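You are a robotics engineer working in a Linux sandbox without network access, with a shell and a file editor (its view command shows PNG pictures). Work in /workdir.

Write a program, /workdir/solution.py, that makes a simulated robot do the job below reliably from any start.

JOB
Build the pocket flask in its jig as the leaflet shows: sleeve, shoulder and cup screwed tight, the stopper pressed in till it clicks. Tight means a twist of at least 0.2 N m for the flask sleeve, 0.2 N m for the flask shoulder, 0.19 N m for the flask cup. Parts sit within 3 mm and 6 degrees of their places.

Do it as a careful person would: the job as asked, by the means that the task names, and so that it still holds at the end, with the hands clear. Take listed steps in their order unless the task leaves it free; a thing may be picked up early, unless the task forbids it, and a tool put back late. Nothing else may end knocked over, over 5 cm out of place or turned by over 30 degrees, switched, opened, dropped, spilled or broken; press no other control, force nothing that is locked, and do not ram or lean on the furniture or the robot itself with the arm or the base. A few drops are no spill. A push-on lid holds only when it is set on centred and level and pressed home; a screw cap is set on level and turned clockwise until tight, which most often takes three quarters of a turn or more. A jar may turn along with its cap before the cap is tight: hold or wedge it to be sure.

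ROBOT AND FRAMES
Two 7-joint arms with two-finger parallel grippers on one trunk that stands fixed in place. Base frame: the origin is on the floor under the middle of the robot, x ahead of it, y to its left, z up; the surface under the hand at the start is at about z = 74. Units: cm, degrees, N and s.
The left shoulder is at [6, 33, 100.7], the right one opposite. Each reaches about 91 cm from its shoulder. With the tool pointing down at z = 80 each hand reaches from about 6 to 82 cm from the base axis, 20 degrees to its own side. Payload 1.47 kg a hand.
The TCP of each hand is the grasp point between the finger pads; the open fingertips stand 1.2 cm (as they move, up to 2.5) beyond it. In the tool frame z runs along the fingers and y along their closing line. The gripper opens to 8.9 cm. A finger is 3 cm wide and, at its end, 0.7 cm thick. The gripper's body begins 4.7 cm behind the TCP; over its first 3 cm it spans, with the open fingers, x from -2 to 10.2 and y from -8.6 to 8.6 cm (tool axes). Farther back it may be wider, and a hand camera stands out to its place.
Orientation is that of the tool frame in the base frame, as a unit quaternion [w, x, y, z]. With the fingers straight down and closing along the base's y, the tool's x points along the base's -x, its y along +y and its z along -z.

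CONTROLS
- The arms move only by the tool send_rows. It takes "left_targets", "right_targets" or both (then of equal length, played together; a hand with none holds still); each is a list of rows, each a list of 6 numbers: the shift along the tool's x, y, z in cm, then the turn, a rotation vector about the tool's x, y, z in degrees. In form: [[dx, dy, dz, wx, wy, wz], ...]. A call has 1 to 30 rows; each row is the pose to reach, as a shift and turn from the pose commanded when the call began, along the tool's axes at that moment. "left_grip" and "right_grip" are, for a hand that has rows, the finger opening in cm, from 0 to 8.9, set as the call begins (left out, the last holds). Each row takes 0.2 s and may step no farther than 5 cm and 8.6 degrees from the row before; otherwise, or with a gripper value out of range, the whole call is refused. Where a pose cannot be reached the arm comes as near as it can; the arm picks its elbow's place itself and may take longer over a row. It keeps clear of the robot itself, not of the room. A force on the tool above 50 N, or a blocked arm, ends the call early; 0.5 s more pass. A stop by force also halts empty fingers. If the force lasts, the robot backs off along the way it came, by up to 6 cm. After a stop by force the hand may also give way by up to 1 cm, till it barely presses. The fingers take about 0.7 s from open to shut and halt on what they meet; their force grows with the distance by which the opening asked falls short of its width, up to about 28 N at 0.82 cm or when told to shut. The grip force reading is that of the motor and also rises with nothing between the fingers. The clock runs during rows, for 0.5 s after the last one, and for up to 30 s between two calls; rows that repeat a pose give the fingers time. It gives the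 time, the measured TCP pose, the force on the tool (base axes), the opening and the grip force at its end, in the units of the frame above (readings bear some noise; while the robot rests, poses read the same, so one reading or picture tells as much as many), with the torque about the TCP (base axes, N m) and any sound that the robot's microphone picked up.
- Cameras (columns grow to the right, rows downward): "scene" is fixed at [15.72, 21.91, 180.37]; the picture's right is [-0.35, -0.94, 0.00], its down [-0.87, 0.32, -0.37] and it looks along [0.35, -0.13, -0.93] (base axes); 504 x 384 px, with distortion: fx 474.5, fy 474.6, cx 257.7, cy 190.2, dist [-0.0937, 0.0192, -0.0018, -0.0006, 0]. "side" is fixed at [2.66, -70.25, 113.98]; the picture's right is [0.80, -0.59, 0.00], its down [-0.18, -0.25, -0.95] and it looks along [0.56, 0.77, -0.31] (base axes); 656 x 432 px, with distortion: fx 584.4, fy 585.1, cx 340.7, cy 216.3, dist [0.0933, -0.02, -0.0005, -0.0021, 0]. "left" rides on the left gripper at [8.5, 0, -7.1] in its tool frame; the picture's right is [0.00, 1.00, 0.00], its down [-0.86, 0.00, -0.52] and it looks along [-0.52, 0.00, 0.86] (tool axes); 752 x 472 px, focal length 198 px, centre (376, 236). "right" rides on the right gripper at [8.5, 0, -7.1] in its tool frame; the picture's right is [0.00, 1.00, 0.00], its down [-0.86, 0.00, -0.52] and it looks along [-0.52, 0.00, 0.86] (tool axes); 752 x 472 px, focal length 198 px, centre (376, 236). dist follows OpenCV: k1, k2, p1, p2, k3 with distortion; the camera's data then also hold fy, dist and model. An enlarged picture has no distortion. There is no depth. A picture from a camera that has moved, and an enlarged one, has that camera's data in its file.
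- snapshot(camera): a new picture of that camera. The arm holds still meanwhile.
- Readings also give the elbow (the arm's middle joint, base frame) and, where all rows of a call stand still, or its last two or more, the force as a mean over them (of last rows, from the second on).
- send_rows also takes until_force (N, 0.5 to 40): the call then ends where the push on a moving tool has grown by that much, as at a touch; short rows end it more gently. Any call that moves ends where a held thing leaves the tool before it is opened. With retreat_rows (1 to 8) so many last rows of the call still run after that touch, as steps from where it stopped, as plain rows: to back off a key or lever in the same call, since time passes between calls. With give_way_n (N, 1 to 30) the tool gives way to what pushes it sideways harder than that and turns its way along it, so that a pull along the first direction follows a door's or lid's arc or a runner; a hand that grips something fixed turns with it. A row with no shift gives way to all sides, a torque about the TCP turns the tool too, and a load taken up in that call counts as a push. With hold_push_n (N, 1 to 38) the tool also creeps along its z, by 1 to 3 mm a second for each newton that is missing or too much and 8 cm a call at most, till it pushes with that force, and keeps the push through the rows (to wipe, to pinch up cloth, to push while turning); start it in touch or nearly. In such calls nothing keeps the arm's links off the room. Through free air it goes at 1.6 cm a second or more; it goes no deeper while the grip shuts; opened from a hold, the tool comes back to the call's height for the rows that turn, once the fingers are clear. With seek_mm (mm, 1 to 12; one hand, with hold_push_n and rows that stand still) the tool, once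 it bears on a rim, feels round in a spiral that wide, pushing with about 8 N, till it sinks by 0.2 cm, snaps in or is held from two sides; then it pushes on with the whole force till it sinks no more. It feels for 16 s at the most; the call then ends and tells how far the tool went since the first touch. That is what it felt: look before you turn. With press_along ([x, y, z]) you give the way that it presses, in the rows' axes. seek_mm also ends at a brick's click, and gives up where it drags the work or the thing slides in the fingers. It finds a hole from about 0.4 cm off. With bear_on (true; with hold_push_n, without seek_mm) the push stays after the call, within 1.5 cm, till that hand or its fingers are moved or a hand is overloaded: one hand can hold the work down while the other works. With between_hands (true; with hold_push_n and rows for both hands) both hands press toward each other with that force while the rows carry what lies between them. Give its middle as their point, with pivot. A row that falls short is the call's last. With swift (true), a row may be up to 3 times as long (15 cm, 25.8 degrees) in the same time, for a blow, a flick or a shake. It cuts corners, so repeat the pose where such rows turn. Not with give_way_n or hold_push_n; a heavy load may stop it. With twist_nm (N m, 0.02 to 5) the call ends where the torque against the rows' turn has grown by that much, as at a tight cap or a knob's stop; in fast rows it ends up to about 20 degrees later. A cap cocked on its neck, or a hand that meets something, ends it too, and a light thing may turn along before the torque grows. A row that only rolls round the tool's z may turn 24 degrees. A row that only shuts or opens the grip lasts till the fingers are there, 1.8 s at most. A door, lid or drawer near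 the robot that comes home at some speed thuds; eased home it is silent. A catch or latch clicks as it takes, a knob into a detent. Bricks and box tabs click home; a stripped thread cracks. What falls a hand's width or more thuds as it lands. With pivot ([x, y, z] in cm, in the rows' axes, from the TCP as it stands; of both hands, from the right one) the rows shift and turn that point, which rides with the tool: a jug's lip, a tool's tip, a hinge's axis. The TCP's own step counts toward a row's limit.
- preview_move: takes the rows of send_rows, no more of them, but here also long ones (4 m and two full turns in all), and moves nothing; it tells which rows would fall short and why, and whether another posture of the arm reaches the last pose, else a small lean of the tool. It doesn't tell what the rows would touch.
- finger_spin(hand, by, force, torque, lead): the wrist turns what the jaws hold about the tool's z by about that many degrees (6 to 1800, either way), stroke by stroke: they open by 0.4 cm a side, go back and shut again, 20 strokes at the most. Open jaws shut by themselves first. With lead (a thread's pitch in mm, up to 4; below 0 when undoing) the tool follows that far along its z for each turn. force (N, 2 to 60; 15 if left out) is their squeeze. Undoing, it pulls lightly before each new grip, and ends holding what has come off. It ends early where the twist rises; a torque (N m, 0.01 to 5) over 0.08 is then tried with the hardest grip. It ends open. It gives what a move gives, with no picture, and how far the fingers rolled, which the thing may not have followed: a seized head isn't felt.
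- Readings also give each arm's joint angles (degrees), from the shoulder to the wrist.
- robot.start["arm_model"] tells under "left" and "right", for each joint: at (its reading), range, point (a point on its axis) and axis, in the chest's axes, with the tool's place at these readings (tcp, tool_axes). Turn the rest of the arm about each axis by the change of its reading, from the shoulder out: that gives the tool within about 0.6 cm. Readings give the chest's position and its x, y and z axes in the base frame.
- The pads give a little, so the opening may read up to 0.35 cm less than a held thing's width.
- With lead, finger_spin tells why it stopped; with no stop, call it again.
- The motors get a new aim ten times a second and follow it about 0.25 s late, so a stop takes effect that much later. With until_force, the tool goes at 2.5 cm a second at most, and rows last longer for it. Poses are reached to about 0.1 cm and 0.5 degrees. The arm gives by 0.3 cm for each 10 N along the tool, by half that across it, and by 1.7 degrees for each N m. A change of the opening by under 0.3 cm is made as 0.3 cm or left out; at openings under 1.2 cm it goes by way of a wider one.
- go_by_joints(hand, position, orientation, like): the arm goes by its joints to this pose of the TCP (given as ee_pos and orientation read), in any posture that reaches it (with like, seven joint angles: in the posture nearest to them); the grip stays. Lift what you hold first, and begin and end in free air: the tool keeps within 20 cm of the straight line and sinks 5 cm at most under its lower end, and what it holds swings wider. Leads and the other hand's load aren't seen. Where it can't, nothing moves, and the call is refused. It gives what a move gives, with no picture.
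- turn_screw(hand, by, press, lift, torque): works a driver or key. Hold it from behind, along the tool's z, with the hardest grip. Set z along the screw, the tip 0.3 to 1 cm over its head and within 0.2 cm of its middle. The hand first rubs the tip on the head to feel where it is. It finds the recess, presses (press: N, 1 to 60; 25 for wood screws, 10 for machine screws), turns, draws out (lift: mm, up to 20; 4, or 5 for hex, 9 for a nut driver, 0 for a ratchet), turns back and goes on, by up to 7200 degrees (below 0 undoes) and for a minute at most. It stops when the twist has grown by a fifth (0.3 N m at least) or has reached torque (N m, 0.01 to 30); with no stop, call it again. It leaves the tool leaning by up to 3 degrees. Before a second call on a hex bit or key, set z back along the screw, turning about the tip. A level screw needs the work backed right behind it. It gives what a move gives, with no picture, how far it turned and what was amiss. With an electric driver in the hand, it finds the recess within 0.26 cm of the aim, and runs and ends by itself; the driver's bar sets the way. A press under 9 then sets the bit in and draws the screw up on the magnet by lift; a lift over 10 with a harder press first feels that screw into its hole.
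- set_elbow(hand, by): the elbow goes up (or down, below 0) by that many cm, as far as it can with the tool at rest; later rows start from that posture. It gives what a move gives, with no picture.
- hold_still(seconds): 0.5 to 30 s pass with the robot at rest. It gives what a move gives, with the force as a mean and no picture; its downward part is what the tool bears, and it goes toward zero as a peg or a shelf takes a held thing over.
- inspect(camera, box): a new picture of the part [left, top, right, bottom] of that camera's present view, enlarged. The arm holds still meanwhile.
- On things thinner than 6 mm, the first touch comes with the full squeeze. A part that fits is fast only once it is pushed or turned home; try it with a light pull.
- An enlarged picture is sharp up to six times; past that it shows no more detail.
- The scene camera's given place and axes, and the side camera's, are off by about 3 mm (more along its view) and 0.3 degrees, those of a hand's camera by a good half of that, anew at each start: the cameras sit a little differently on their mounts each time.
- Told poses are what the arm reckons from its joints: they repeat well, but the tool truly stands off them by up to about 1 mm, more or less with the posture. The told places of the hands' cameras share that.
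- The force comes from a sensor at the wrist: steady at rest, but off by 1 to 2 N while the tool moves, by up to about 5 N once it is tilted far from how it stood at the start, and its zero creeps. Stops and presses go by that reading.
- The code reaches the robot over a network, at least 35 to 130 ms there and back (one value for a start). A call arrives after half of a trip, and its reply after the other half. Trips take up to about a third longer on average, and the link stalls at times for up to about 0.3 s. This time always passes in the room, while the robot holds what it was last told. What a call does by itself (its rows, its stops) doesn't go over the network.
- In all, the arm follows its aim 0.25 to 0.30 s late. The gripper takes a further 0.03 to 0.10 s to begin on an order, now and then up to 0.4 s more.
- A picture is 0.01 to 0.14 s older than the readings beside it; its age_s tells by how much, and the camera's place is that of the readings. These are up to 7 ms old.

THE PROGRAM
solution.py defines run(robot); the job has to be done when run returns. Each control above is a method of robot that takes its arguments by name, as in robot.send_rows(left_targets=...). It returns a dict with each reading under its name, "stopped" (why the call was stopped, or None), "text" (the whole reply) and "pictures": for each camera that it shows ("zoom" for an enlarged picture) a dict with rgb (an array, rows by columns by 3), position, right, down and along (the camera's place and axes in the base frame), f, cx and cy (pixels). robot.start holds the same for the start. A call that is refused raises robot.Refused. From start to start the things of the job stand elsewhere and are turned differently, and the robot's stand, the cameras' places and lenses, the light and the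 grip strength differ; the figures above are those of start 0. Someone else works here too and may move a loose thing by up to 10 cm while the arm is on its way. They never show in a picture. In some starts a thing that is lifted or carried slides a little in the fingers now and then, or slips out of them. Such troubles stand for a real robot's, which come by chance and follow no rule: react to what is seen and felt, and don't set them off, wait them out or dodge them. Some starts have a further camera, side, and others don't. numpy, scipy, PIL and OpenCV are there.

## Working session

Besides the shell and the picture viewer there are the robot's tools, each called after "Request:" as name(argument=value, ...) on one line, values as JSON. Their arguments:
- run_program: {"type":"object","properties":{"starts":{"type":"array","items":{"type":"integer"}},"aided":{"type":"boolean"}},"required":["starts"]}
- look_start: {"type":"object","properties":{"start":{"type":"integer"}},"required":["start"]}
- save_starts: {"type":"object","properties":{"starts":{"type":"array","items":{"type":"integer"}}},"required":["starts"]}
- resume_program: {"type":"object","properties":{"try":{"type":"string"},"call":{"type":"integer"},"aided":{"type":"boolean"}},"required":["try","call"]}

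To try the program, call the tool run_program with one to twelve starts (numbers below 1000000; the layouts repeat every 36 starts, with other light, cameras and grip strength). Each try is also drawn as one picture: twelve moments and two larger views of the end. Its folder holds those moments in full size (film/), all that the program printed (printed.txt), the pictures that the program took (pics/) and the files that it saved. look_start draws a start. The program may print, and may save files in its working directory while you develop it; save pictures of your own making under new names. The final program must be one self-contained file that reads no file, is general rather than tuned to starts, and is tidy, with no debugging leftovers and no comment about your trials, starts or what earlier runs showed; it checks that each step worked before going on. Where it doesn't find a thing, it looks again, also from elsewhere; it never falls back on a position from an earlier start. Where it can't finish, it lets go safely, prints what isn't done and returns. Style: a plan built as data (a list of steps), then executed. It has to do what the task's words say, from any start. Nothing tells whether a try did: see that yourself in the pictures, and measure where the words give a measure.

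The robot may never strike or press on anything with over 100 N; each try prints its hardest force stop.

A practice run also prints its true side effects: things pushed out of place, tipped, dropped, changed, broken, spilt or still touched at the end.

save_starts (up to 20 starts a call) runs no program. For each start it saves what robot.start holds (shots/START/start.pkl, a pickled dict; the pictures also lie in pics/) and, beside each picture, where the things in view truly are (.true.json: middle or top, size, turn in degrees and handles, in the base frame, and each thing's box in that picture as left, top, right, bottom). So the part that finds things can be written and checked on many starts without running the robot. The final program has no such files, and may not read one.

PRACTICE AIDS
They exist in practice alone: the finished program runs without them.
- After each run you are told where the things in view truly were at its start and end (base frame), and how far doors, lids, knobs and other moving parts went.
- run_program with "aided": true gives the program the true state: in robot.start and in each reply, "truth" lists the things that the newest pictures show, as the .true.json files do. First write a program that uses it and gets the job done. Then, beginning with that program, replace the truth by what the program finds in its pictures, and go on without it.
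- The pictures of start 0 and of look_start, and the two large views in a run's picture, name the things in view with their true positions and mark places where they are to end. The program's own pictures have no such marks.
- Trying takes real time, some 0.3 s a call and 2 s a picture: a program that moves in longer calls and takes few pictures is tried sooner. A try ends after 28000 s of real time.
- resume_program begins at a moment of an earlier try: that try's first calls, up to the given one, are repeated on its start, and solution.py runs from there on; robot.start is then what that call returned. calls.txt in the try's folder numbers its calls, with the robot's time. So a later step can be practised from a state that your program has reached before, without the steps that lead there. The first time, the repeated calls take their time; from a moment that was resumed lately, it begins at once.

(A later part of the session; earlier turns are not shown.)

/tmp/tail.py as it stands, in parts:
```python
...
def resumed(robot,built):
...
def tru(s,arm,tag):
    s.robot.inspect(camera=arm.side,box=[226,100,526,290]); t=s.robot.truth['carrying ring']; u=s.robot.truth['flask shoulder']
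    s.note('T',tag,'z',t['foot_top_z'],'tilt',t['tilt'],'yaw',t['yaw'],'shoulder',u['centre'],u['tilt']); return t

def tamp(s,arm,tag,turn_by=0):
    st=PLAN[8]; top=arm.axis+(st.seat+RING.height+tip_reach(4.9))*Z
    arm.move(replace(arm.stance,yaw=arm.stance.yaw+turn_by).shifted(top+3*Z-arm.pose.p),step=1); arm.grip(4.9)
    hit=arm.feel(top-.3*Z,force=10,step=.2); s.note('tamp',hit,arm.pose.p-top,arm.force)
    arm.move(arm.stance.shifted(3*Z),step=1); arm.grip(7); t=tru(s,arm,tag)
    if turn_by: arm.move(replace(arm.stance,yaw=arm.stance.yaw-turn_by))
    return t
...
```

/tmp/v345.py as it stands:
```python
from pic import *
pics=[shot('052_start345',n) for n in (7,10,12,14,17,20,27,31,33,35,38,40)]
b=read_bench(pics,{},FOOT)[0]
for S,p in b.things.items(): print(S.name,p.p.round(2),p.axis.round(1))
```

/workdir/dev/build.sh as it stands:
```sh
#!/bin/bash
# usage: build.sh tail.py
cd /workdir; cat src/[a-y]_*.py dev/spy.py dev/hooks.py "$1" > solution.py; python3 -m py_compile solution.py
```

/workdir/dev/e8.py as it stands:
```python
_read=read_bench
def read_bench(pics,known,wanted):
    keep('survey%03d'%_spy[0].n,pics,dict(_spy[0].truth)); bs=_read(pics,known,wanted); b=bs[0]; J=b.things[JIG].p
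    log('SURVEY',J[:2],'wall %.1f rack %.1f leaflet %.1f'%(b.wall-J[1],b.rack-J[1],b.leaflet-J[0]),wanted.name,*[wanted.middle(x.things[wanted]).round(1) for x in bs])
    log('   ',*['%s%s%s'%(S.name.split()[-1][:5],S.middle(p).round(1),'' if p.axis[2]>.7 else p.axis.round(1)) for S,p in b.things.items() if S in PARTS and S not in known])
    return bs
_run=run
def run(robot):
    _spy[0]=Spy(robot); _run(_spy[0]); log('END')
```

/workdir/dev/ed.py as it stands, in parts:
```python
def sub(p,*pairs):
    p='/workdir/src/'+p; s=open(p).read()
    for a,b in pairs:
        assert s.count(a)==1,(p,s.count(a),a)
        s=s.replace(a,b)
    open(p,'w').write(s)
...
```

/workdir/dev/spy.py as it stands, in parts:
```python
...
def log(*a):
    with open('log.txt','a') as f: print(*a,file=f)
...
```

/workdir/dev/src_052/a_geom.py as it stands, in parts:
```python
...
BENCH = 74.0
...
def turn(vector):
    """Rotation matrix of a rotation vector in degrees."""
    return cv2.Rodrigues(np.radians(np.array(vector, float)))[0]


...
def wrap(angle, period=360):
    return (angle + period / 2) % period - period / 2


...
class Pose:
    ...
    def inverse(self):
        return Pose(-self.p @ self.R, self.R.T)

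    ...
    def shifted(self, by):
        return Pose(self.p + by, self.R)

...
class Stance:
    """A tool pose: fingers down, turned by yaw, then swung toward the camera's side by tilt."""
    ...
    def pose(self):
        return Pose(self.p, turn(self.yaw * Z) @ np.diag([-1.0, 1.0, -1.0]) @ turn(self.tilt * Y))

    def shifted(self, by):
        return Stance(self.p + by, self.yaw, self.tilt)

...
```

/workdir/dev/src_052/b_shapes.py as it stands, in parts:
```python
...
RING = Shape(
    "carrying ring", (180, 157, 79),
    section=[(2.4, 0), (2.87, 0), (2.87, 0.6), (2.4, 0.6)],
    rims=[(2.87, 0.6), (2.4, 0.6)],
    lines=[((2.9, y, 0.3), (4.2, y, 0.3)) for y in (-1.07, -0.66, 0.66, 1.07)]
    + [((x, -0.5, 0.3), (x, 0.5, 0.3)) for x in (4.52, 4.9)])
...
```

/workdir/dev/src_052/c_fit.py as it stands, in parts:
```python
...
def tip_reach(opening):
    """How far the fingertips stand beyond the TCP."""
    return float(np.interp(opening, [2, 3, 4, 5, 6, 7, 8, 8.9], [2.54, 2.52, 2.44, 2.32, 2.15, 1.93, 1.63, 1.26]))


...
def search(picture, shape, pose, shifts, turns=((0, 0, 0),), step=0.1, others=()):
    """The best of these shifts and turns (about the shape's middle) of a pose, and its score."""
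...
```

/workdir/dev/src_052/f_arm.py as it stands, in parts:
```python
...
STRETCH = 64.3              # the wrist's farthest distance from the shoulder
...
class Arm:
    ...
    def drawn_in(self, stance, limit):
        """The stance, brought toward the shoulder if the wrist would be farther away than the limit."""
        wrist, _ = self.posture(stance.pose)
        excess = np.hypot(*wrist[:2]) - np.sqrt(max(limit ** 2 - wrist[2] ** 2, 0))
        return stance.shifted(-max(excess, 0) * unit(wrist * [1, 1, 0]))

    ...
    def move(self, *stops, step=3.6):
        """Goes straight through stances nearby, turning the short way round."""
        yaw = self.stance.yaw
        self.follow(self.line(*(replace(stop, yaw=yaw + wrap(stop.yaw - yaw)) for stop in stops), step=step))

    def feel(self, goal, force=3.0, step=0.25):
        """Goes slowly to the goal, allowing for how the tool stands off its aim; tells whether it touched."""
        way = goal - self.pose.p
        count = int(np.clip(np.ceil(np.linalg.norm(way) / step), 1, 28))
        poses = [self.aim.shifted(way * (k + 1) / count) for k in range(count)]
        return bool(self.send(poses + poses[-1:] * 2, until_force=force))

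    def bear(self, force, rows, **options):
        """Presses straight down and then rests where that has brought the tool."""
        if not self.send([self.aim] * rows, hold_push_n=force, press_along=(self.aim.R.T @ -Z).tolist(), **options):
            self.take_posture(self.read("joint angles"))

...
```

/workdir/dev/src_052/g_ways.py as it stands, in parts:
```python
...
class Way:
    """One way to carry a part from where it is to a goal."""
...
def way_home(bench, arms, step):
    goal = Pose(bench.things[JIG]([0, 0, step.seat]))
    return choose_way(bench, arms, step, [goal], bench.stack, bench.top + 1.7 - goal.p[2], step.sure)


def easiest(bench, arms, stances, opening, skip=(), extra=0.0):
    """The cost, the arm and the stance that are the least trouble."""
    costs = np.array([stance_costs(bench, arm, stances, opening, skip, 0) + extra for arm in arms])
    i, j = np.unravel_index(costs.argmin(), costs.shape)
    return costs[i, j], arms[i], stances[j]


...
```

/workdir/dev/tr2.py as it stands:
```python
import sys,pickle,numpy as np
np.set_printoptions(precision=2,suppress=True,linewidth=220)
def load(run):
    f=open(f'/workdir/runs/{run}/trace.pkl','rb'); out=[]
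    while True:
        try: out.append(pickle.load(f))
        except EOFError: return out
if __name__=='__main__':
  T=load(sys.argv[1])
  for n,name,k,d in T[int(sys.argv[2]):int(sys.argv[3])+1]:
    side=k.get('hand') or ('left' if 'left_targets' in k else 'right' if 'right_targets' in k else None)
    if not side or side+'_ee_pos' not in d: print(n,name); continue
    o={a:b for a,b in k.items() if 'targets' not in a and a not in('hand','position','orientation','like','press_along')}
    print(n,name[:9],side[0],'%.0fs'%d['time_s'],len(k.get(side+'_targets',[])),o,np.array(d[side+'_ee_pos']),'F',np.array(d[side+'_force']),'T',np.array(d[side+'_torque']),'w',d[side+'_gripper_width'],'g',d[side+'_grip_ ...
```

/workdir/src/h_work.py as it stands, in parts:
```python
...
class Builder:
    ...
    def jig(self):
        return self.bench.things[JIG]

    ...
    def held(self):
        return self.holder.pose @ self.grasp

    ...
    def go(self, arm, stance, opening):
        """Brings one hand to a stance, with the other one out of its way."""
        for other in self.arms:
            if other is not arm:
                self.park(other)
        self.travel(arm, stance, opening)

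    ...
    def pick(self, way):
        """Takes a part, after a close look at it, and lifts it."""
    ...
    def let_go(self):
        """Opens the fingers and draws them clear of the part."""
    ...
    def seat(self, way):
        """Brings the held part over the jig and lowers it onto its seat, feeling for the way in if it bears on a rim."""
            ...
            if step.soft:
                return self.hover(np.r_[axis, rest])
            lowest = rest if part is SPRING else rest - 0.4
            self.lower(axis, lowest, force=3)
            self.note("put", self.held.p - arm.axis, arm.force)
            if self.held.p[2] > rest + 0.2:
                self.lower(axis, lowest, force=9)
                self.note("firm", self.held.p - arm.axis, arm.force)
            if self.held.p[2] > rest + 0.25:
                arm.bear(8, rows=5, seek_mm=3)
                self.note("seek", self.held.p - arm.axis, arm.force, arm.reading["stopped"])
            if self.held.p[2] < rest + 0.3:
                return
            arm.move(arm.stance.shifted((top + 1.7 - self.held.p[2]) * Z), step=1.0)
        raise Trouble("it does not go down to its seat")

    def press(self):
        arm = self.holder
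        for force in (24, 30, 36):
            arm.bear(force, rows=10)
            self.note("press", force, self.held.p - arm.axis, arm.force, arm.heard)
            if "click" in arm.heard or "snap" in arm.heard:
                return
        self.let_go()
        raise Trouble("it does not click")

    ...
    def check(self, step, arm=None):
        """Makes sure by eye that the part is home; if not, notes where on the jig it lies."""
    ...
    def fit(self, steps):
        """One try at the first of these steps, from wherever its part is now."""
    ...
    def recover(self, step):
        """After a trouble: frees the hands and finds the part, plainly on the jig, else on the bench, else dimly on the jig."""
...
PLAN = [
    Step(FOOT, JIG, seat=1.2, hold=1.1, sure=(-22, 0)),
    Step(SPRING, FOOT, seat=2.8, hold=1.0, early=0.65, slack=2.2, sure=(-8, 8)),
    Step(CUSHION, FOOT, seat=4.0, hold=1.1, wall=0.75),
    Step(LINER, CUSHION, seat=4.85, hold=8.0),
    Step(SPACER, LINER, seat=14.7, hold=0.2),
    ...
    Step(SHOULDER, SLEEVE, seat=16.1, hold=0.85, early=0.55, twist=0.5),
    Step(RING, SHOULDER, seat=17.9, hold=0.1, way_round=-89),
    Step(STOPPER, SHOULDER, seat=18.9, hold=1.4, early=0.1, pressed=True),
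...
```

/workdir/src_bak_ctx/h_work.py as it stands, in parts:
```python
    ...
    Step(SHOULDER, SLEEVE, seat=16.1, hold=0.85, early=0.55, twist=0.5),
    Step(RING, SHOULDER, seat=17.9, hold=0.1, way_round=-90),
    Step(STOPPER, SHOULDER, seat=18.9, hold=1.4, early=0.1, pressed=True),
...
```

```bash
cd /workdir/dev; echo $PYTHONPATH; cp /tmp/v345.py v345.py; time python3 v345.py; cut -c1-170 ../runs/053*/log.txt | grep -v "    fit" | head -70
```

```text
jig [56.8  4.2 74. ] [0. 0. 1.]
boss for the carrying ring [ 62.8 -19.6  74. ] [0. 0. 1.]
spacer ring [38.4 11.2 74. ] [0. 0. 1.]
peg [ 62.8 -11.6  74. ] [0. 0. 1.]
inner beaker [44.6  3.4 74. ] [0. 0. 1.]
neck seal [61.4 12.4 74. ] [0. 0. 1.]
flask stopper [ 70.4 -12.8  74. ] [0. 0. 1.]
flask sleeve [50.31 23.16 76.92] [0.8 0.6 0. ]
round stand [61.4 20.6 74. ] [0. 0. 1.]
liner cushion [39.  27.8 74. ] [0. 0. 1.]
glass liner [69.4 18.8 74. ] [0. 0. 1.]
flask cup [49.  -6.2 74. ] [0. 0. 1.]
flask shoulder [ 67.2 -32.8  74. ] [0. 0. 1.]
carrying ring [ 62.8  -19.6   75.95] [0. 0. 1.]
flask foot [49.  14.2 74. ] [0. 0. 1.]
foot spring [ 59.  -10.2  74.8] [0. 0. 1.]
 [4 698s] TRIAL [0. 0.] True mark [ 0.015 -0.056] grasp [ 0.098 -0.008  2.321] tilt 0.0
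 [6 703s] put [ 0.035 -0.059 19.189] [ 0.1 -0.3  0.1] [0.04, 0.02, 0.01]
 [7 703s] T caught z [92.9, 94.2] tilt 5 yaw -89.0 shoulder [51.5, 4.0, 92.0] 0
 [8 705s] firm [ 0.071 -0.002 18.789] [-0.2 -0.4  0.9]
 [9 705s] T firm z [92.2, 94.6] tilt 13 yaw -89.0 shoulder [51.5, 4.0, 92.0] 0
 [13 709s] T let go z [92.2, 94.6] tilt 13 yaw -89.0 shoulder [51.5, 4.0, 92.0] 0
 [16 716s] tamp True [0.067 0.049 1.118] [-0.1 -0.6  1.8]
 [19 719s] T tamped z [92.2, 94.5] tilt 13 yaw -89.0 shoulder [51.5, 4.0, 92.0] 0
 [22 728s] tamp False [ 0.027  0.019 -0.132] [-0.35 -0.56  3.05]
 [25 732s] T tamped across z [91.8, 92.4] tilt 0 yaw -89.0 shoulder [51.5, 4.0, 92.0] 0
 [34 746s] TRIAL [0.   0.15] False mark [ 0.044 -0.048] grasp [ 0.084 -0.004  2.419] tilt 0.2
 [36 751s] put [ 0.067  0.108 19.131] [ 0.  -0.4  0. ] [0.06, 0.0, 0.0]
 [37 751s] T caught z [92.8, 94.4] tilt 7 yaw -90.0 shoulder [51.5, 4.0, 92.0] 0
 [41 755s] T let go z [92.2, 94.6] tilt 14 yaw -91.0 shoulder [51.5, 4.0, 92.0] 0
 [44 762s] tamp True [0.077 0.029 1.088] [-0.3 -0.9  1.9]
 [47 765s] T tamped z [92.2, 94.4] tilt 12 yaw -91.0 shoulder [51.5, 4.0, 92.0] 0
 [50 774s] tamp False [ 0.007  0.009 -0.122] [-0.09 -0.62  2.36]
 [53 777s] T tamped across z [91.8, 92.4] tilt 0 yaw -92.0 shoulder [51.5, 4.0, 92.0] 0
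 [62 790s] TRIAL [-0.   -0.15] False mark [ 0.036 -0.012] grasp [-0.101 -0.001  2.504] tilt 0.3
 [64 796s] put [ 0.048 -0.165 18.636] [0.1 0.  1.2] [0.07, 0.02, 0.01]
 [65 796s] T caught z [91.9, 93.9] tilt 10 yaw -90.0 shoulder [51.5, 3.9, 92.0] 0
 [69 800s] T let go z [91.9, 93.8] tilt 10 yaw -90.0 shoulder [51.5, 4.0, 92.0] 0
 [72 808s] tamp False [-0.003 -0.011 -0.142] [ 0.09 -0.75  2.63]
 [75 811s] T tamped z [91.8, 92.4] tilt 0 yaw -90.0 shoulder [51.5, 4.0, 92.0] 0
 [83 822s] TRIAL [0.15 0.  ] False mark [ 0.066 -0.016] grasp [-0.061 -0.008  2.452] tilt 0.3
 [85 827s] put [ 0.244  0.023 19.258] [-0.1 -0.7  0.6] [0.08, 0.06, 0.01]
 [86 827s] T caught z [93.3, 94.0] tilt 0 yaw -90.0 shoulder [51.5, 4.0, 92.0] 0
 [90 831s] T let go z [92.0, 94.2] tilt 12 yaw -90.0 shoulder [51.5, 4.0, 92.0] 0
 [93 838s] tamp False [-0.013  0.029 -0.132] [-0.02 -0.84  3.27]
 [96 842s] T tamped z [91.8, 92.4] tilt 0 yaw -90.0 shoulder [51.5, 4.0, 92.0] 0
 [104 852s] TRIAL [-0.15  0.  ] False mark [ 0.054 -0.039] grasp [ 0.109 -0.011  2.434] tilt 0.3
 [106 857s] put [-0.017  0.004 19.256] [ 0.4 -0.4 -0.1] [0.05, 0.02, 0.0]
 [107 857s] T caught z [93.0, 94.3] tilt 5 yaw -89.0 shoulder [51.5, 4.0, 92.0] 0
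 [111 861s] T let go z [91.9, 94.7] tilt 13 yaw -91.0 shoulder [51.5, 4.0, 92.0] 0
 [114 869s] tamp False [ 0.047  0.049 -0.132] [-0.36 -0.51  2.79]
 [117 872s] T tamped z [91.8, 92.4] tilt 0 yaw -91.0 shoulder [51.5, 4.0, 92.0] 0
 [125 882s] TRIAL [0.106 0.106] False mark [ 0.047 -0.038] grasp [ 0.122 -0.012  2.379] tilt 0.2
 [127 888s] put [ 0.211  0.1   19.412] [ 0.1 -0.4  0.1] [0.07, 0.04, 0.01]
 [128 888s] T caught z [93.3, 94.2] tilt 2 yaw -89.0 shoulder [51.5, 4.0, 92.0] 0
 [132 892s] T let go z [91.6, 95.3] tilt 20 yaw -87.0 shoulder [51.5, 4.0, 92.0] 0
 [135 899s] tamp True [0.067 0.019 1.058] [-0.1 -0.4  2. ]
 [138 902s] T tamped z [91.5, 95.5] tilt 21 yaw -88.0 shoulder [51.5, 4.0, 92.0] 0
 [141 912s] tamp False [ 0.017  0.009 -0.152] [ 0.36 -0.31  2.24]
 [144 915s] T tamped across z [91.8, 92.4] tilt 0 yaw -93.0 shoulder [51.5, 4.0, 92.0] 0
 [153 928s] TRIAL [-0.106 -0.106] False mark [ 0.007 -0.047] grasp [-0.029 -0.026  2.419] tilt 0.0
 [155 933s] put [-0.064 -0.095 19.221] [ 0.4 -0.2  0.3] [0.09, 0.02, -0.01]
 [156 933s] T caught z [93.2, 93.9] tilt 1 yaw -89.0 shoulder [51.4, 3.9, 92.0] 0
 [160 938s] T let go z [91.6, 94.2] tilt 12 yaw -89.0 shoulder [51.5, 4.0, 92.0] 0
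 [163 945s] tamp False [-0.003 -0.051 -0.142] [-0.19 -0.7   2.41]
 [166 948s] T tamped z [91.8, 92.4] tilt 0 yaw -91.0 shoulder [51.5, 4.0, 92.0] 0
 [174 958s] TRIAL [0.   0.25] False mark [-0.012 -0.057] grasp [-0.047 -0.029  2.446] tilt 0.3
 [176 964s] put [ 0.015  0.209 19.164] [-0.2 -0.4  0.2] [0.07, -0.02, 0.0]
 [177 964s] T caught z [92.9, 94.4] tilt 6 yaw -89.0 shoulder [51.5, 4.0, 92.0] 0
 [181 968s] T let go z [92.0, 94.8] tilt 16 yaw -91.0 shoulder [51.5, 4.0, 92.0] 0
 [184 974s] tamp True [0.097 0.029 1.108] [-0.4 -0.9  1.4]
 [187 978s] T tamped z [92.1, 94.6] tilt 14 yaw -92.0 shoulder [51.5, 4.0, 92.0] 0
 [190 987s] tamp False [-0.013  0.059 -0.142] [ 0.42 -0.5   1.8 ]
 [193 990s] T tamped across z [91.8, 92.4] tilt 0 yaw -92.0 shoulder [51.5, 4.0, 92.0] 0
 [202 1004s] TRIAL [-0.   -0.25] False mark [ 0.003 -0.029] grasp [-0.025 -0.029  2.409] tilt 0.2
 [204 1009s] put [-0.004 -0.222 19.151] [0.2 0.1 0.9] [0.07, 0.01, 0.01]
 [205 1009s] T caught z [92.8, 94.0] tilt 4 yaw -90.0 shoulder [51.5, 3.9, 92.0] 0
 [209 1013s] T let go z [91.0, 94.6] tilt 22 yaw -89.0 shoulder [51.5, 4.0, 92.0] 0
 [212 1020s] tamp True [0.057 0.049 1.258] [-0.3 -0.3  1.8]
 [215 1023s] T tamped z [91.1, 94.4] tilt 21 yaw -90.0 shoulder [51.5, 4.0, 92.0] 0
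 [218 1032s] tamp False [0.067 0.039 0.208] [-1.19 -0.98  8.12]
 [221 1035s] T tamped across z [91.1, 94.5] tilt 21 yaw -90.0 shoulder [51.5, 4.0, 92.0] 0
 [222 1038s] STUCK
real	0m13.651s
user	0m14.448s
sys	0m0.909s
```

```bash
cd /workdir/dev; cat > ed_t.py <<'E'
from ed import *
sub('h_work.py',
('''            if self.held.p[2] > rest + 0.25:
                arm.bear(8''','''            if self.held.p[2] > rest + 0.25:
                if part is RING:    # jammed on the thread, it would take the flask along if it were lifted
                    return self.tamp(step)
                arm.bear(8'''),
('''    def press(self):
''','''    def tamp(self, step):
        """Lets go of the ring and presses it down with both fingertips, at first across the way in which it was held."""
        gap, yaws, held_yaw = 4.9, np.arange(0, 360, 10.0), self.holder.stance.yaw
        stances = [Stance(self.jig([0, 0, step.seat + step.part.height + tip_reach(gap)]), yaw) for yaw in yaws]
        self.let_go()
        for turn_by in (90, 0, 60, 120):
            extra = (wrap(yaws - held_yaw - turn_by, 180) / 20) ** 2
            _, arm, stance = easiest(self.bench, self.arms, stances, gap, self.bench.stack, extra)
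            stance = stance.shifted(arm.axis - self.jig.p)
            above = arm.drawn_in(stance.shifted(3.5 * Z), STRETCH + 0.3)
            self.go(arm, above, gap)
            arm.feel(stance.p - 0.3 * Z, force=12, step=0.2)
            is_down = arm.pose.p[2] < stance.p[2] + 0.05
            self.note("tamp", arm.side, stance.yaw, arm.pose.p - stance.p, arm.force)
            arm.move(above, step=1.0)
            if is_down:
                break
        self.holder, self.grasp = arm, arm.pose.inverse @ Pose(arm.axis + step.seat * Z)

    def press(self):
'''),
('way_round=-89','way_round=-90'),
)
E
python3 ed_t.py
cat > e19.py <<'E'
def run(robot):
    s=resumed(robot,8); arm=s.arms[1]; st=PLAN[8]; rest=BENCH+st.seat
    s.holder,s.load=arm,st; s.grasp=arm.pose.inverse@Pose(arm.pose([0,0,tip_reach(st.width)+st.hold]),turn(-90*Z))
    _sm=s.sight_mark
    for off in ([0,0],[0,-.2],[.2,0],[-.15,.15],[0,0]):
        s.sight_mark=lambda:_sm()+off
        s.note('TRIAL',off)
        if s.holder is None:
            way=way_home(s.bench,s.arms,st); s.pick(way)
        else: way=Way(0,st,arm,0,arm.stance.yaw,arm.stance.yaw)
        s.seat(way); a=s.holder; s.let_go()
        try: s.check(st,a)
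        except Trouble as t: s.note('TROUBLE',t)
        t=tru(s,a,'done')
        if t['foot_top_z'][1]>92.55 or t['foot_top_z'][1]<92: s.note('STUCK'); return
        if RING not in s.bench.things: return
E
cd ..; cat dev/e8.py /tmp/pre.py dev/e19.py > /tmp/tail.py; dev/build.sh /tmp/tail.py
```

```text
(no output)
```

Request:
resume_program(try="052_start337", call=256, aided=true)

```text
start 337: the program ran to its end; ended at 776 s after 43 calls; force stops 0; side effects: none; picture: runs/054_start337/film.png
truly, at the start (base frame, cm): flask foot middle [34.5, 23.9, 75.6], turned 100.0 degrees; foot spring middle [47.5, -18.7, 74.8], turned 83.0 degrees; liner cushion middle [59.6, 13.2, 75.1], turned 78.0 degrees; slim glass liner middle [64.8, -7.4, 80.2], turned -37.0 degrees; spacer ring middle [36.7, 13.5, 74.6], turned 67.0 degrees; neck seal middle [33.9, -11.9, 74.4], turned -166.0 degrees; carrying ring middle [57.5, -20.6, 76.3], turned -90.0 degrees; inner beaker middle [41.8, -32.8, 75.3], turned -107.0 degrees; flask sleeve middle [50.7, 30.4, 76.9], turned 19.0 degrees; flask shoulder middle [51.4, -5.9, 76.0], turned -54.0 degrees; flask stopper middle [41.3, -6.8, 75.3], turned 94.0 degrees; flask cup middle [64.2, 2.3, 76.0], turned 134.0 degrees; temperature probe middle [40.7, -46.4, 74.7], turned 0.0 degrees; test flask middle [59.5, -50.0, 83.9], turned -90.0 degrees; temperature probe middle [48.7, -46.4, 74.7], turned 0.0 degrees; temperature probe middle [44.7, -47.6, 74.7], turned 0.0 degrees
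truly, at the end (base frame, cm): flask foot middle [51.5, 4.0, 76.8], turned 90.0 degrees; slim glass liner middle [51.6, 4.0, 85.1], turned -36.0 degrees; neck seal middle [51.6, 4.0, 91.2], turned -162.0 degrees; carrying ring middle [51.4, 2.7, 92.9], turned -86.0 degrees; inner beaker middle [41.8, -32.8, 75.3], turned -107.0 degrees; flask sleeve middle [51.5, 3.9, 84.1], turned 79.0 degrees; flask shoulder middle [51.5, 3.9, 92.0], turned 127.0 degrees; flask stopper middle [41.3, -6.8, 75.3], turned 94.0 degrees; flask cup middle [64.2, 2.3, 76.0], turned 134.0 degrees; test flask middle [59.5, -50.0, 83.9], turned -90.0 degrees; leaflet middle [81.8, 1.9, 87.3], turned -95.0 degrees; temperature probe middle [48.7, -46.4, 74.7], turned 0.0 degrees; temperature probe middle [40.7, -46.4, 74.7], turned 0.0 degrees; temperature probe middle [44.7, -47.6, 74.7], turned 0.0 degrees; temperature probe middle [36.7, -47.6, 74.7], turned 0.0 degrees; test flask middle [59.5, -56.6, 83.9], turned -90.0 degrees
```

```bash
cd /workdir; cut -c1-170 runs/054*/log.txt | grep -v "    fit" | head -70; ls runs/054_start337 runs/054_start337/pics | tail -30
```

```text
 [2 698s] TRIAL [0, 0]
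 [7 704s] put [ 0.041 -0.065 19.207] [ 0.1 -0.3  0.2]
 [8 706s] firm [ 0.094  0.028 18.816] [-0.2 -0.5  0.8]
 [14 728s] tamp left 180.0 [ 0.043 -0.042 -0.112] [-0.84  1.4   3.11]
 [18 732s] check [ 0.142 -0.121 -0.15 ] 0.9 -91.5 0.75
 [19 732s] TRUTH after carrying ring [51.5, 2.9, 92.1] -92.0 tilt 0 [91.8, 92.4]
 [20 732s] T done z [91.8, 92.4] tilt 0 yaw -92.0 shoulder [51.5, 4.0, 92.0] 0
 [20 732s] TRIAL [0, -0.2]
 [20 732s] way carrying ring left [ 0.545  0.    60.    60.   ] [51.327  4.012 91.9  ]
 [25 744s] grip 5.77 27.6 [-0.18  0.7   0.39]
 [32 753s] put [ 0.201 -0.3   19.373] [-0.3  0.9  0.3]
 [33 755s] firm [ 0.121 -0.32  19.153] [-0.5  0.9  0.2]
 [37 767s] tamp left 150.0 [ 0.003 -0.122 -0.012] [-1.04  1.55  5.35]
 [41 772s] check [ 0.1   -0.428  1.067] 23.3 -80.1 0.84
 [42 772s] TRUTH after carrying ring [51.4, 2.7, 92.9] -86.0 tilt 23 [90.7, 95.0]
 [42 772s] TROUBLE it sits askew
 [43 772s] T done z [90.7, 95.0] tilt 23 yaw -86.0 shoulder [51.5, 3.9, 92.0] 0
 [43 772s] STUCK
k006_041_carrying_ring_sight_on_jig.pkl
log.txt
pics
printed.txt
solution.py
trace.pkl

runs/054_start337/pics:
299_zoom.json
299_zoom.png
303_zoom.json
303_zoom.png
304_zoom.json
304_zoom.png
317_zoom.json
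317_zoom.png
318_scene.json
318_scene.png
319_zoom.json
319_zoom.png
328_zoom.json
328_zoom.png
329_zoom.json
329_zoom.png
341_zoom.json
341_zoom.png
342_scene.json
342_scene.png
343_zoom.json
343_zoom.png
```

```bash
cd /workdir; python3 - <<'E'
import glob,re,os
for f in sorted(glob.glob('runs/0[2-5]*/log.txt')):
    if f[5:8] in('053','054'): continue
    L=[l.strip() for l in open(f) if not l.startswith('     fit')and '    fit' not in l]
    out=[];on=False
    for l in L:
        if ' way ' in l: on='carrying ring' in l
        if on and re.search(r'\] (put|firm|seek|TROUBLE) ',l): out.append(re.sub(r'\s+',' ',l.split('] ',1)[1])[:34])
    if out: print(f[5:-8],' | '.join(out))
E
head -3 runs/052_start336/calls.txt; for d in runs/04[2-9]_* runs/052_*; do [ -f $d/log.txt ] || echo $d $(grep -c seek_mm $d/calls.txt); done | tr '\n' ' '
```

```text
023_start109 put [ 0.072 0.051 17.862] [-0.3 -0
023_start110 put [ 0.074 -0.083 17.852] [0.6 0.
023_start119 put [ 0.071 -0.056 17.871] [-0.1 -
023_start120 put [ 0.058 0.123 19.255] [-0.6 -0 | firm [ 0.031 0.097 18.845] [-0.6 - | seek [-0.013 0.143 18.815] [-0.2 - | put [ 0.007 0.054 17.863] [-0.9 -0
023_start137 put [-0.004 0.092 17.837] [0.5 0. 
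023_start138 put [ 0.01 0.071 17.842] [-0.3 0.2
023_start141 put [ 0.058 0.123 17.898] [ 0. 0. 
026_start145 put [ 0.074 0.015 17.857] [-0.1 0.
026_start150 put [ 0.01 0.067 17.843] [ 0.4 -0.
026_start156 put [ 0.031 0.091 19.347] [-0.2 -0 | firm [ 0.021 0.101 18.887] [-0.2 0 | seek [-0.097 0.224 18.827] [ 0.2 - | put [-0.022 0.039 17.792] [0.1 0.5
026_start158 put [ 0.052 0.073 17.864] [-0.3 -0
026_start162 put [ 0.064 0.107 17.871] [-0.5 0.
026_start163 put [ 0.045 0.038 17.877] [-1.1 -0 | TROUBLE carrying ring it sits aske | put [ 0.068 0.082 17.783] [0.3 0. 
026_start166 put [ 0.048 0.118 17.879] [ 1.3 -0
026_start167 put [ 0.061 0.036 17.85 ] [ 0.2 0.
029_start180 TROUBLE carrying ring injected: th | put [ 0.046 -0.015 17.845] [-1.24 
029_start190 put [ 0.083 0.105 17.9 ] [0.2 0.3 
029_start200 put [ 0.075 -0.011 19.26 ] [0.5 0. | firm [ 0.044 -0.016 17.84 ] [ 0.72
030_start224 put [-0.036 0.06 17.864] [-0.3 -0.
030_start230 put [-0.036 0.043 17.908] [-0.7 -0
030_start234 put [ 0.083 0.037 17.833] [-0.1 0.
030_start239 put [ 0.053 0.084 17.875] [ 0.5 -0
030_start241 put [ 0.031 0.06 17.854] [ 0.2 -0.
030_start243 put [ 0.097 -0.058 17.874] [ 0. -0
030_start244 put [ 0.067 -0.047 19.313] [ 0. -0 | firm [ 0.034 -0.034 17.843] [-0.81
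030_start245 put [ 0.044 0.03 17.857] [ 0.1 0.4
030_start249 put [ 0.061 0.076 17.824] [0. 0. 0
032_start255 put [-0.054 -0.078 17.867] [-0.4 0
032_start259 put [-0.043 0.128 17.845] [-0.1 0.
032_start263 put [ 0.001 0.016 19.213] [ 0.3 -0 | firm [ 0.061 0.116 18.903] [-0.6 - | seek [-0.164 -0.008 18.842] [ 0.3  | put [ 0.05 -0.074 17.813] [-0.31 -
032_start265 put [ 0.102 -0.024 19.364] [ 0.2 - | firm [ 0.047 0.064 17.863] [-0.72 
040_start257 put [ 0.003 -0.041 17.838] [ 0.2 -
040_start261 put [ 0.09 -0.035 17.836] [-0.7 -0
040_start276 put [-0.02 0. 17.816] [ 0.4 0.5 -0
040_start278 put [-0.064 -0.026 17.86 ] [0. 0.2
040_start282 put [-0.021 0.089 17.864] [-0.3 0.
040_start283 put [ 0.002 -0.064 19.271] [-1. -1 | firm [ 0.036 -0.057 17.861] [-1.57
040_start288 put [ 0.101 0.049 19.217] [ 0.8 -0 | firm [ 0.042 0.048 17.766] [ 0.67 
040_start292 put [-0.018 -0.005 17.857] [-0.4 -
040_start306 put [ 0.022 0.022 17.861] [-0.1 0.
040_start320 put [ 0.001 -0.019 17.843] [-0.1 0
040_start322 put [-0.027 0.084 17.841] [ 0. -0.
040_start323 put [ 0.052 -0.007 17.888] [-0.5 -
043_start330 put [ 0.043 0.067 17.847] [0.5 0.7
049_start3 put [ 0.023 -0.096 17.871] [ 1.3 -
1 2.0 s go_by_joints
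2 4.4 s go_by_joints
3 11.0 s send_rows
runs/042_start324 0 runs/042_start325 0 runs/042_start326 0 runs/042_start327 0 runs/042_start328 0 runs/042_start329 0 runs/042_start330 0 runs/042_start331 0 runs/042_start332 0 runs/042_start333 0 runs/042_start334 0 runs/042_start335 0 runs/044_start325 0 runs/045_start325 0 runs/046_start325 0 runs/052_start336 0 runs/052_start337 0 runs/052_start338 0 runs/052_start339 0 runs/052_start340 0 runs/052_start341 0 runs/052_start342 0 runs/052_start343 0 runs/052_start344 0 runs/052_start345 0 runs/052_start346 0 runs/052_start347 0 
```

```bash
cd /workdir/dev; cat > e19.py <<'E'
def run(robot):
    s=resumed(robot,8); arm=s.arms[1]; st=PLAN[8]; rest=BENCH+st.seat
    s.holder,s.load=arm,st; s.grasp=arm.pose.inverse@Pose(arm.pose([0,0,tip_reach(st.width)+st.hold]),turn(-90*Z))
    _sm=s.sight_mark; pend=[]
    s.sight_mark=lambda:_sm()+(pend.pop() if pend else 0)
    for off in ([0,-.25],[0,0],[0,-.15],[.2,0],[-.15,.15],[0,-.2],[0,.1]):
        pend[:]=[np.array(off)]
        s.note('TRIAL',off)
        if s.holder is None:
            way=way_home(s.bench,s.arms,st); s.pick(way)
        else: way=Way(0,st,arm,0,arm.stance.yaw,arm.stance.yaw)
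        s.seat(way); a=s.holder; s.let_go()
        for k in range(4):
            try:
                if k: s.recover(st); s.fit(PLAN[8:])
                else: s.check(st,a)
                break
            except Trouble as t: s.note('TROUBLE',t)
        t=tru(s,a,'done')
        if t['foot_top_z'][1]>92.55 or t['foot_top_z'][1]<92: s.note('STUCK'); return
        if RING not in s.bench.things: return
E
cd ..; cat dev/e8.py /tmp/pre.py dev/e19.py > /tmp/tail.py; dev/build.sh /tmp/tail.py
```

```text
(no output)
```

Request:
resume_program(try="052_start337", call=256, aided=true)

```text
start 337: the program ran to its end; ended at 1513 s after 318 calls; force stops 0; side effects: none; picture: runs/055_start337/film.png
truly, at the start (base frame, cm): flask foot middle [34.5, 23.9, 75.6], turned 100.0 degrees; foot spring middle [47.5, -18.7, 74.8], turned 83.0 degrees; liner cushion middle [59.6, 13.2, 75.1], turned 78.0 degrees; slim glass liner middle [64.8, -7.4, 80.2], turned -37.0 degrees; spacer ring middle [36.7, 13.5, 74.6], turned 67.0 degrees; neck seal middle [33.9, -11.9, 74.4], turned -166.0 degrees; carrying ring middle [57.5, -20.6, 76.3], turned -90.0 degrees; inner beaker middle [41.8, -32.8, 75.3], turned -107.0 degrees; flask sleeve middle [50.7, 30.4, 76.9], turned 19.0 degrees; flask shoulder middle [51.4, -5.9, 76.0], turned -54.0 degrees; flask stopper middle [41.3, -6.8, 75.3], turned 94.0 degrees; flask cup middle [64.2, 2.3, 76.0], turned 134.0 degrees; temperature probe middle [40.7, -46.4, 74.7], turned 0.0 degrees; test flask middle [59.5, -50.0, 83.9], turned -90.0 degrees; temperature probe middle [48.7, -46.4, 74.7], turned 0.0 degrees; temperature probe middle [44.7, -47.6, 74.7], turned 0.0 degrees
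truly, at the end (base frame, cm): flask foot middle [53.2, -43.1, 76.9], turned 101.0 degrees; carrying ring middle [52.7, 2.5, 76.4], turned -125.0 degrees; inner beaker middle [41.8, -32.9, 75.3], turned -106.0 degrees; flask sleeve middle [60.4, -41.6, 76.9], turned -79.0 degrees; flask shoulder middle [68.2, -40.1, 76.9], turned 101.0 degrees; flask stopper middle [41.3, -6.8, 75.3], turned 94.0 degrees; flask cup middle [64.2, 2.3, 76.0], turned 134.0 degrees; leaflet middle [81.8, 1.9, 87.3], turned -95.0 degrees; test flask middle [59.5, -50.0, 83.9], turned -90.0 degrees; temperature probe middle [48.7, -46.4, 74.7], turned 0.0 degrees; temperature probe middle [40.7, -46.4, 74.7], turned 0.0 degrees; temperature probe middle [44.7, -47.6, 74.7], turned 0.0 degrees; temperature probe middle [36.7, -47.6, 74.7], turned 0.0 degrees; test flask middle [59.5, -56.6, 83.9], turned -90.0 degrees; temperature probe middle [32.7, -46.4, 74.7], turned 0.0 degrees; sealed retail pack middle [90.5, -26.0, 84.5], turned -88.0 degrees
```

```bash
cd /workdir; cut -c1-150 runs/055*/log.txt | grep -v "    fit" | head -120
```

```text
 [2 698s] TRIAL [0, -0.25]
 [7 706s] put [ 0.021 -0.245 17.837] [0.  0.2 0.5]
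 [10 709s] check [ 0.002 -0.192 -0.086] 0.7 -90.0 0.82
 [11 709s] TRUTH after carrying ring [51.5, 2.9, 92.1] -91.0 tilt 0 [91.8, 92.4]
 [12 709s] T done z [91.8, 92.4] tilt 0 yaw -91.0 shoulder [51.5, 4.0, 92.0] 0
 [12 709s] TRIAL [0, 0]
 [12 709s] way carrying ring left [ 0.545  0.    60.    60.   ] [51.327  4.012 91.9  ]
 [18 728s] grip 5.77 27.6 [-0.08  0.78  0.37]
 [25 739s] put [ 0.17  -0.12  17.853] [-0.7  1.2  0.7]
 [28 742s] check [ 0.157 -0.061 -0.157] 1.0 -89.3 0.75
 [29 742s] TRUTH after carrying ring [51.5, 2.9, 92.1] -90.0 tilt 0 [91.8, 92.4]
 [30 742s] T done z [91.8, 92.4] tilt 0 yaw -90.0 shoulder [51.5, 4.0, 92.0] 0
 [30 742s] TRIAL [0, -0.15]
 [30 742s] way carrying ring left [ 0.545  0.    60.    60.   ] [51.327  4.012 91.9  ]
 [35 750s] grip 5.77 27.8 [-0.25  0.81  0.16]
 [42 760s] put [ 0.131 -0.211 19.35 ] [-0.7  1.   0.7]
 [43 763s] firm [ 0.097 -0.264 17.861] [-1.38  2.25  6.48]
 [46 766s] check [ 0.068 -0.177 -0.007] 0.2 -90.2 0.82
 [47 766s] TRUTH after carrying ring [51.5, 2.9, 92.1] -89.0 tilt 0 [91.8, 92.4]
 [48 766s] T done z [91.8, 92.4] tilt 0 yaw -89.0 shoulder [51.5, 4.0, 92.0] 0
 [48 766s] TRIAL [0.2, 0]
 [48 766s] way carrying ring left [ 0.545  0.    60.    60.   ] [51.327  4.012 91.9  ]
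 [53 775s] grip 5.72 22.8 [-0.39  1.05  0.43]
 [60 784s] put [ 0.308 -0.117 19.506] [-0.4  1.   0.6]
 [61 786s] firm [ 0.297 -0.162 19.356] [-0.5  1.1 -0.3]
 [67 803s] tamp right 330.0 [0.117 0.099 1.228] [ 0.4 -0.1  1.3]
 [72 821s] tamp left 240.0 [ 0.083 -0.062 -0.122] [-0.23  1.08  3.55]
 [76 825s] check [ 0.204 -0.01  -0.061] 1.6 -88.4 0.74
 [77 825s] TRUTH after carrying ring [51.6, 2.9, 92.1] -87.0 tilt 0 [91.8, 92.4]
 [78 825s] T done z [91.8, 92.4] tilt 0 yaw -87.0 shoulder [51.5, 4.0, 92.0] 0
 [78 825s] TRIAL [-0.15, 0.15]
 [78 825s] way carrying ring left [ 0.545  0.    60.    60.   ] [51.327  4.012 91.9  ]
 [83 843s] grip 5.67 27.9 [-0.06  1.01  0.42]
 [90 852s] put [ 0.002 -0.009 19.313] [0.  1.3 1. ]
 [91 855s] firm [-0.056  0.087 17.793] [0.13 0.52 5.22]
 [94 859s] check [ 0.03  -0.079 -0.066] 0.7 -90.8 0.79
 [95 859s] TRUTH after carrying ring [51.4, 3.0, 92.1] -90.0 tilt 0 [91.8, 92.4]
 [96 859s] T done z [91.8, 92.4] tilt 0 yaw -90.0 shoulder [51.5, 4.0, 92.0] 0
 [96 859s] TRIAL [0, -0.2]
 [96 859s] way carrying ring left [ 0.545  0.    60.    60.   ] [51.327  4.012 91.9  ]
 [101 868s] grip 5.77 22.9 [-0.22  0.95  0.23]
 [108 877s] put [ 0.105 -0.219 19.236] [-0.4  0.7  0.3]
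 [109 879s] firm [ 0.052 -0.265 18.816] [-0.9  1.4  0.4]
 [115 896s] tamp right 330.0 [0.087 0.029 0.238] [-0.91 -1.6   9.18]
 [121 916s] tamp left 240.0 [ 0.033 -0.022 -0.302] [-0.36  1.09  0.29]
 [125 921s] check [ 1.57  -0.422  1.385] 44.2 -17.3 0.26
 [127 928s] check [-0.15  -0.224  0.715] 1.8 -17.4 0.14
 [129 939s] check [1.533 0.673 1.328] 44.5 32.3 0.36
 [130 939s] TRUTH after carrying ring [44.9, -29.5, 100.8] -148.0 tilt 23 [98.6, 103.0]
 [130 939s] TROUBLE it does not show on the jig
 [132 950s] check [ 1.337 -0.383  1.716] 43.4 121.5 0.27
 [134 961s] check [1.511 0.577 1.455] 44.4 29.4 0.34
SURVEY [51.327  4.012] wall 53.6 rack -49.0 leaflet 20.1 carrying ring [ 47.2 -44.8  74.3] [ 44.4 -38.8  74.3] [ 37.4 -33.2  74.3] [ 38.8 -44.8  74.3]
    cup[64.2  2.2 76. ] stopp[41.4 -6.8 75.3] beake[55.2  0.6 76.1] ring[ 47.2 -44.8  74.3]
 [167 1036s] loose carrying ring [ 46.53  -45.428  73.833] [-0.53  -0.521  0.669] 0.29
 [170 1050s] loose carrying ring [ 45.991 -45.215  75.295] [-0.682 -0.004  0.731] 0.44
 [180 1094s] loose carrying ring [37.29   1.691 73.532] [0.619 0.277 0.735] 0.17
 [184 1114s] loose carrying ring [35.9    1.678 74.222] [-0.244 -0.639  0.73 ] 0.16
 [184 1114s] TROUBLE the carrying ring does not show where it was looked for
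 [188 1130s] check [-0.129 -0.127  0.877] 0.6 7.1 0.18
 [190 1141s] check [-0.107  0.044  0.891] 3.0 24.4 0.24
SURVEY [51.327  4.012] wall 53.6 rack -49.0 leaflet 20.1 carrying ring [ 37.2 -20.2  74.3] [ 47.2 -31.4  74.3] [ 37.  -33.6  74.3] [ 40.4 -41.2  74.3]
    cup[64.2  2.4 76. ] ring[ 37.2 -20.2  74.3] stopp[41.4 -6.8 75.3] beake[ 42.  -33.4  75.3]
 [226 1216s] loose carrying ring [ 36.955 -20.322  74.3  ] [0. 0. 1.] 0.81
 [226 1216s] way carrying ring right [  1.898  -8.    200.    110.   ] [51.327  4.012 91.9  ]
 [229 1224s] loose carrying ring [ 37.049 -20.243  74.3  ] [0. 0. 1.] 0.88
 [232 1229s] grip 5.8 25.3 [ 0.27 -0.82  0.24]
 [239 1243s] put [ 0.012  0.054 17.537] [ 0.39 -0.76  0.15]
 [242 1246s] check [ 1.6    1.351 -0.32 ] 44.6 3.3 0.45
 [246 1264s] check [-0.726  0.631 -0.241] 43.8 -21.1 0.37
 [248 1274s] check [0.248 0.161 0.745] 1.8 26.2 0.21
 [249 1274s] TRUTH after carrying ring [52.7, 2.5, 76.4] -125.0 tilt 180 [76.1, 76.8]
 [249 1274s] TROUBLE it does not show on the jig
 [251 1285s] check [-0.102 -0.023  0.909] 4.5 -20.5 0.19
 [253 1295s] check [-0.082  0.19   0.739] 0.6 17.7 0.21
SURVEY [51.327  4.012] wall 53.8 rack -44.8 leaflet 20.1 carrying ring [ 42.  -40.6  74.3] [ 66.4 -40.6  74.3] [34.2 -0.2 74.3] [ 38.2 -33.8  74.3] [5
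    beake[ 41.8 -33.2  75.3] cup[64.2  2.4 76. ] stopp[41.4 -6.8 75.3] ring[ 42.  -40.6  74.3]
 [287 1371s] loose carrying ring [ 43.183 -41.934  74.993] [-0.495  0.222  0.84 ] 0.22
 [290 1386s] loose carrying ring [ 41.682 -40.122  75.658] [-0.727 -0.014  0.686] 0.26
 [293 1401s] loose carrying ring [ 65.009 -38.774  73.825] [ 0.215 -0.515  0.83 ] 0.36
 [296 1415s] loose carrying ring [ 67.702 -41.974  74.948] [-0.203  0.539  0.818] 0.31
 [300 1435s] loose carrying ring [33.39   1.241 73.825] [0.639 0.265 0.722] 0.16
 [304 1455s] loose carrying ring [32.691 -1.119 75.316] [-0.396 -0.396  0.828] 0.15
 [307 1467s] loose carrying ring [ 38.846 -32.107  75.3  ] [ 0.477 -0.527  0.703] 0.19
 [310 1477s] loose carrying ring [ 38.189 -34.756  71.443] [ 0.119 -0.003  0.993] 0.21
 [314 1493s] loose carrying ring [54.147 -0.628 75.25 ] [0.249 0.636 0.73 ] 0.35
 [317 1509s] loose carrying ring [54.408 -0.092 75.378] [-0.277  0.621  0.733] 0.24
 [317 1509s] TROUBLE the carrying ring does not show where it was looked for
 [318 1509s] T done z [76.1, 76.8] tilt 180 yaw -125.0 shoulder [68.2, -40.1, 76.9] 90
 [318 1509s] STUCK
```

```bash
cd /workdir/dev; python3 - <<'E'
from tr2 import load
T=load('055_start337')
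for n in range(110,120):
    _,name,k,d=T[n]
    print(n,name,{a:b for a,b in k.items() if 'targets' not in a},d.get('right_ee_pos'),d.get('right_force'),d.get('right_mean force'),d.get('right_gripper_width'),d.get('right_grip_force'),d.get('heard'))
E
```

```text
110 send_rows {'left_grip': 6.9399999999999995} [45.96, -29.0, 102.89] [0.0, -0.4, 0.0] [0.11, -0.45, -0.02] 4.91 0.0 None
111 send_rows {} [45.97, -29.0, 102.89] [0.1, -0.3, 0.0] [0.1, -0.44, -0.03] 4.91 0.1 None
112 send_rows {} [45.97, -28.98, 102.89] [0.2, -0.4, 0.0] [0.16, -0.41, 0.15] 4.91 0.0 None
113 send_rows {'right_grip': 4.9} [51.47, 4.0, 102.87] [0.0, -0.5, 0.0] [0.35, -0.21, 0.19] 4.91 0.0 None
114 send_rows {'until_force': 5} [51.47, 3.96, 98.35] [0.0, -0.5, 0.2] [0.03, -0.45, 0.1] 4.91 0.0 None
115 send_rows {'until_force': 12} [51.58, 3.99, 95.07] [-0.7, -1.5, 9.4] [-0.91, -1.6, 9.18] 4.89 14.0 None
116 send_rows {} [51.42, 3.98, 97.63] [0.0, -0.3, -2.8] [-0.06, -0.39, -2.68] 4.84 11.9 None
117 send_rows {} [46.11, -29.01, 103.07] [0.1, -0.3, -2.8] [-0.2, -0.85, -2.52] 4.84 12.2 None
118 go_by_joints {'hand': 'left', 'position': [45.98, 37.04, 103.05], 'orientation': [-0.0030004395966037128, 0.707103598266275, -0.707103598266275, 0.0], 'like': [-14.916146664481051, -15.181278515884342, 8.237093221068648, 122.10643457095276, 2.0892500725968888, 72.73692781271579, -97.63952480816437]} [46.13, -28.98, 103.07] [0.0, -0.3, -2.5] None 4.84 11.8 None
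119 send_rows {'left_grip': 4.9} [46.12, -28.99, 103.07] [-0.1, -0.4, -2.4] [-0.02, -0.36, -2.47] 4.81 11.6 None
```

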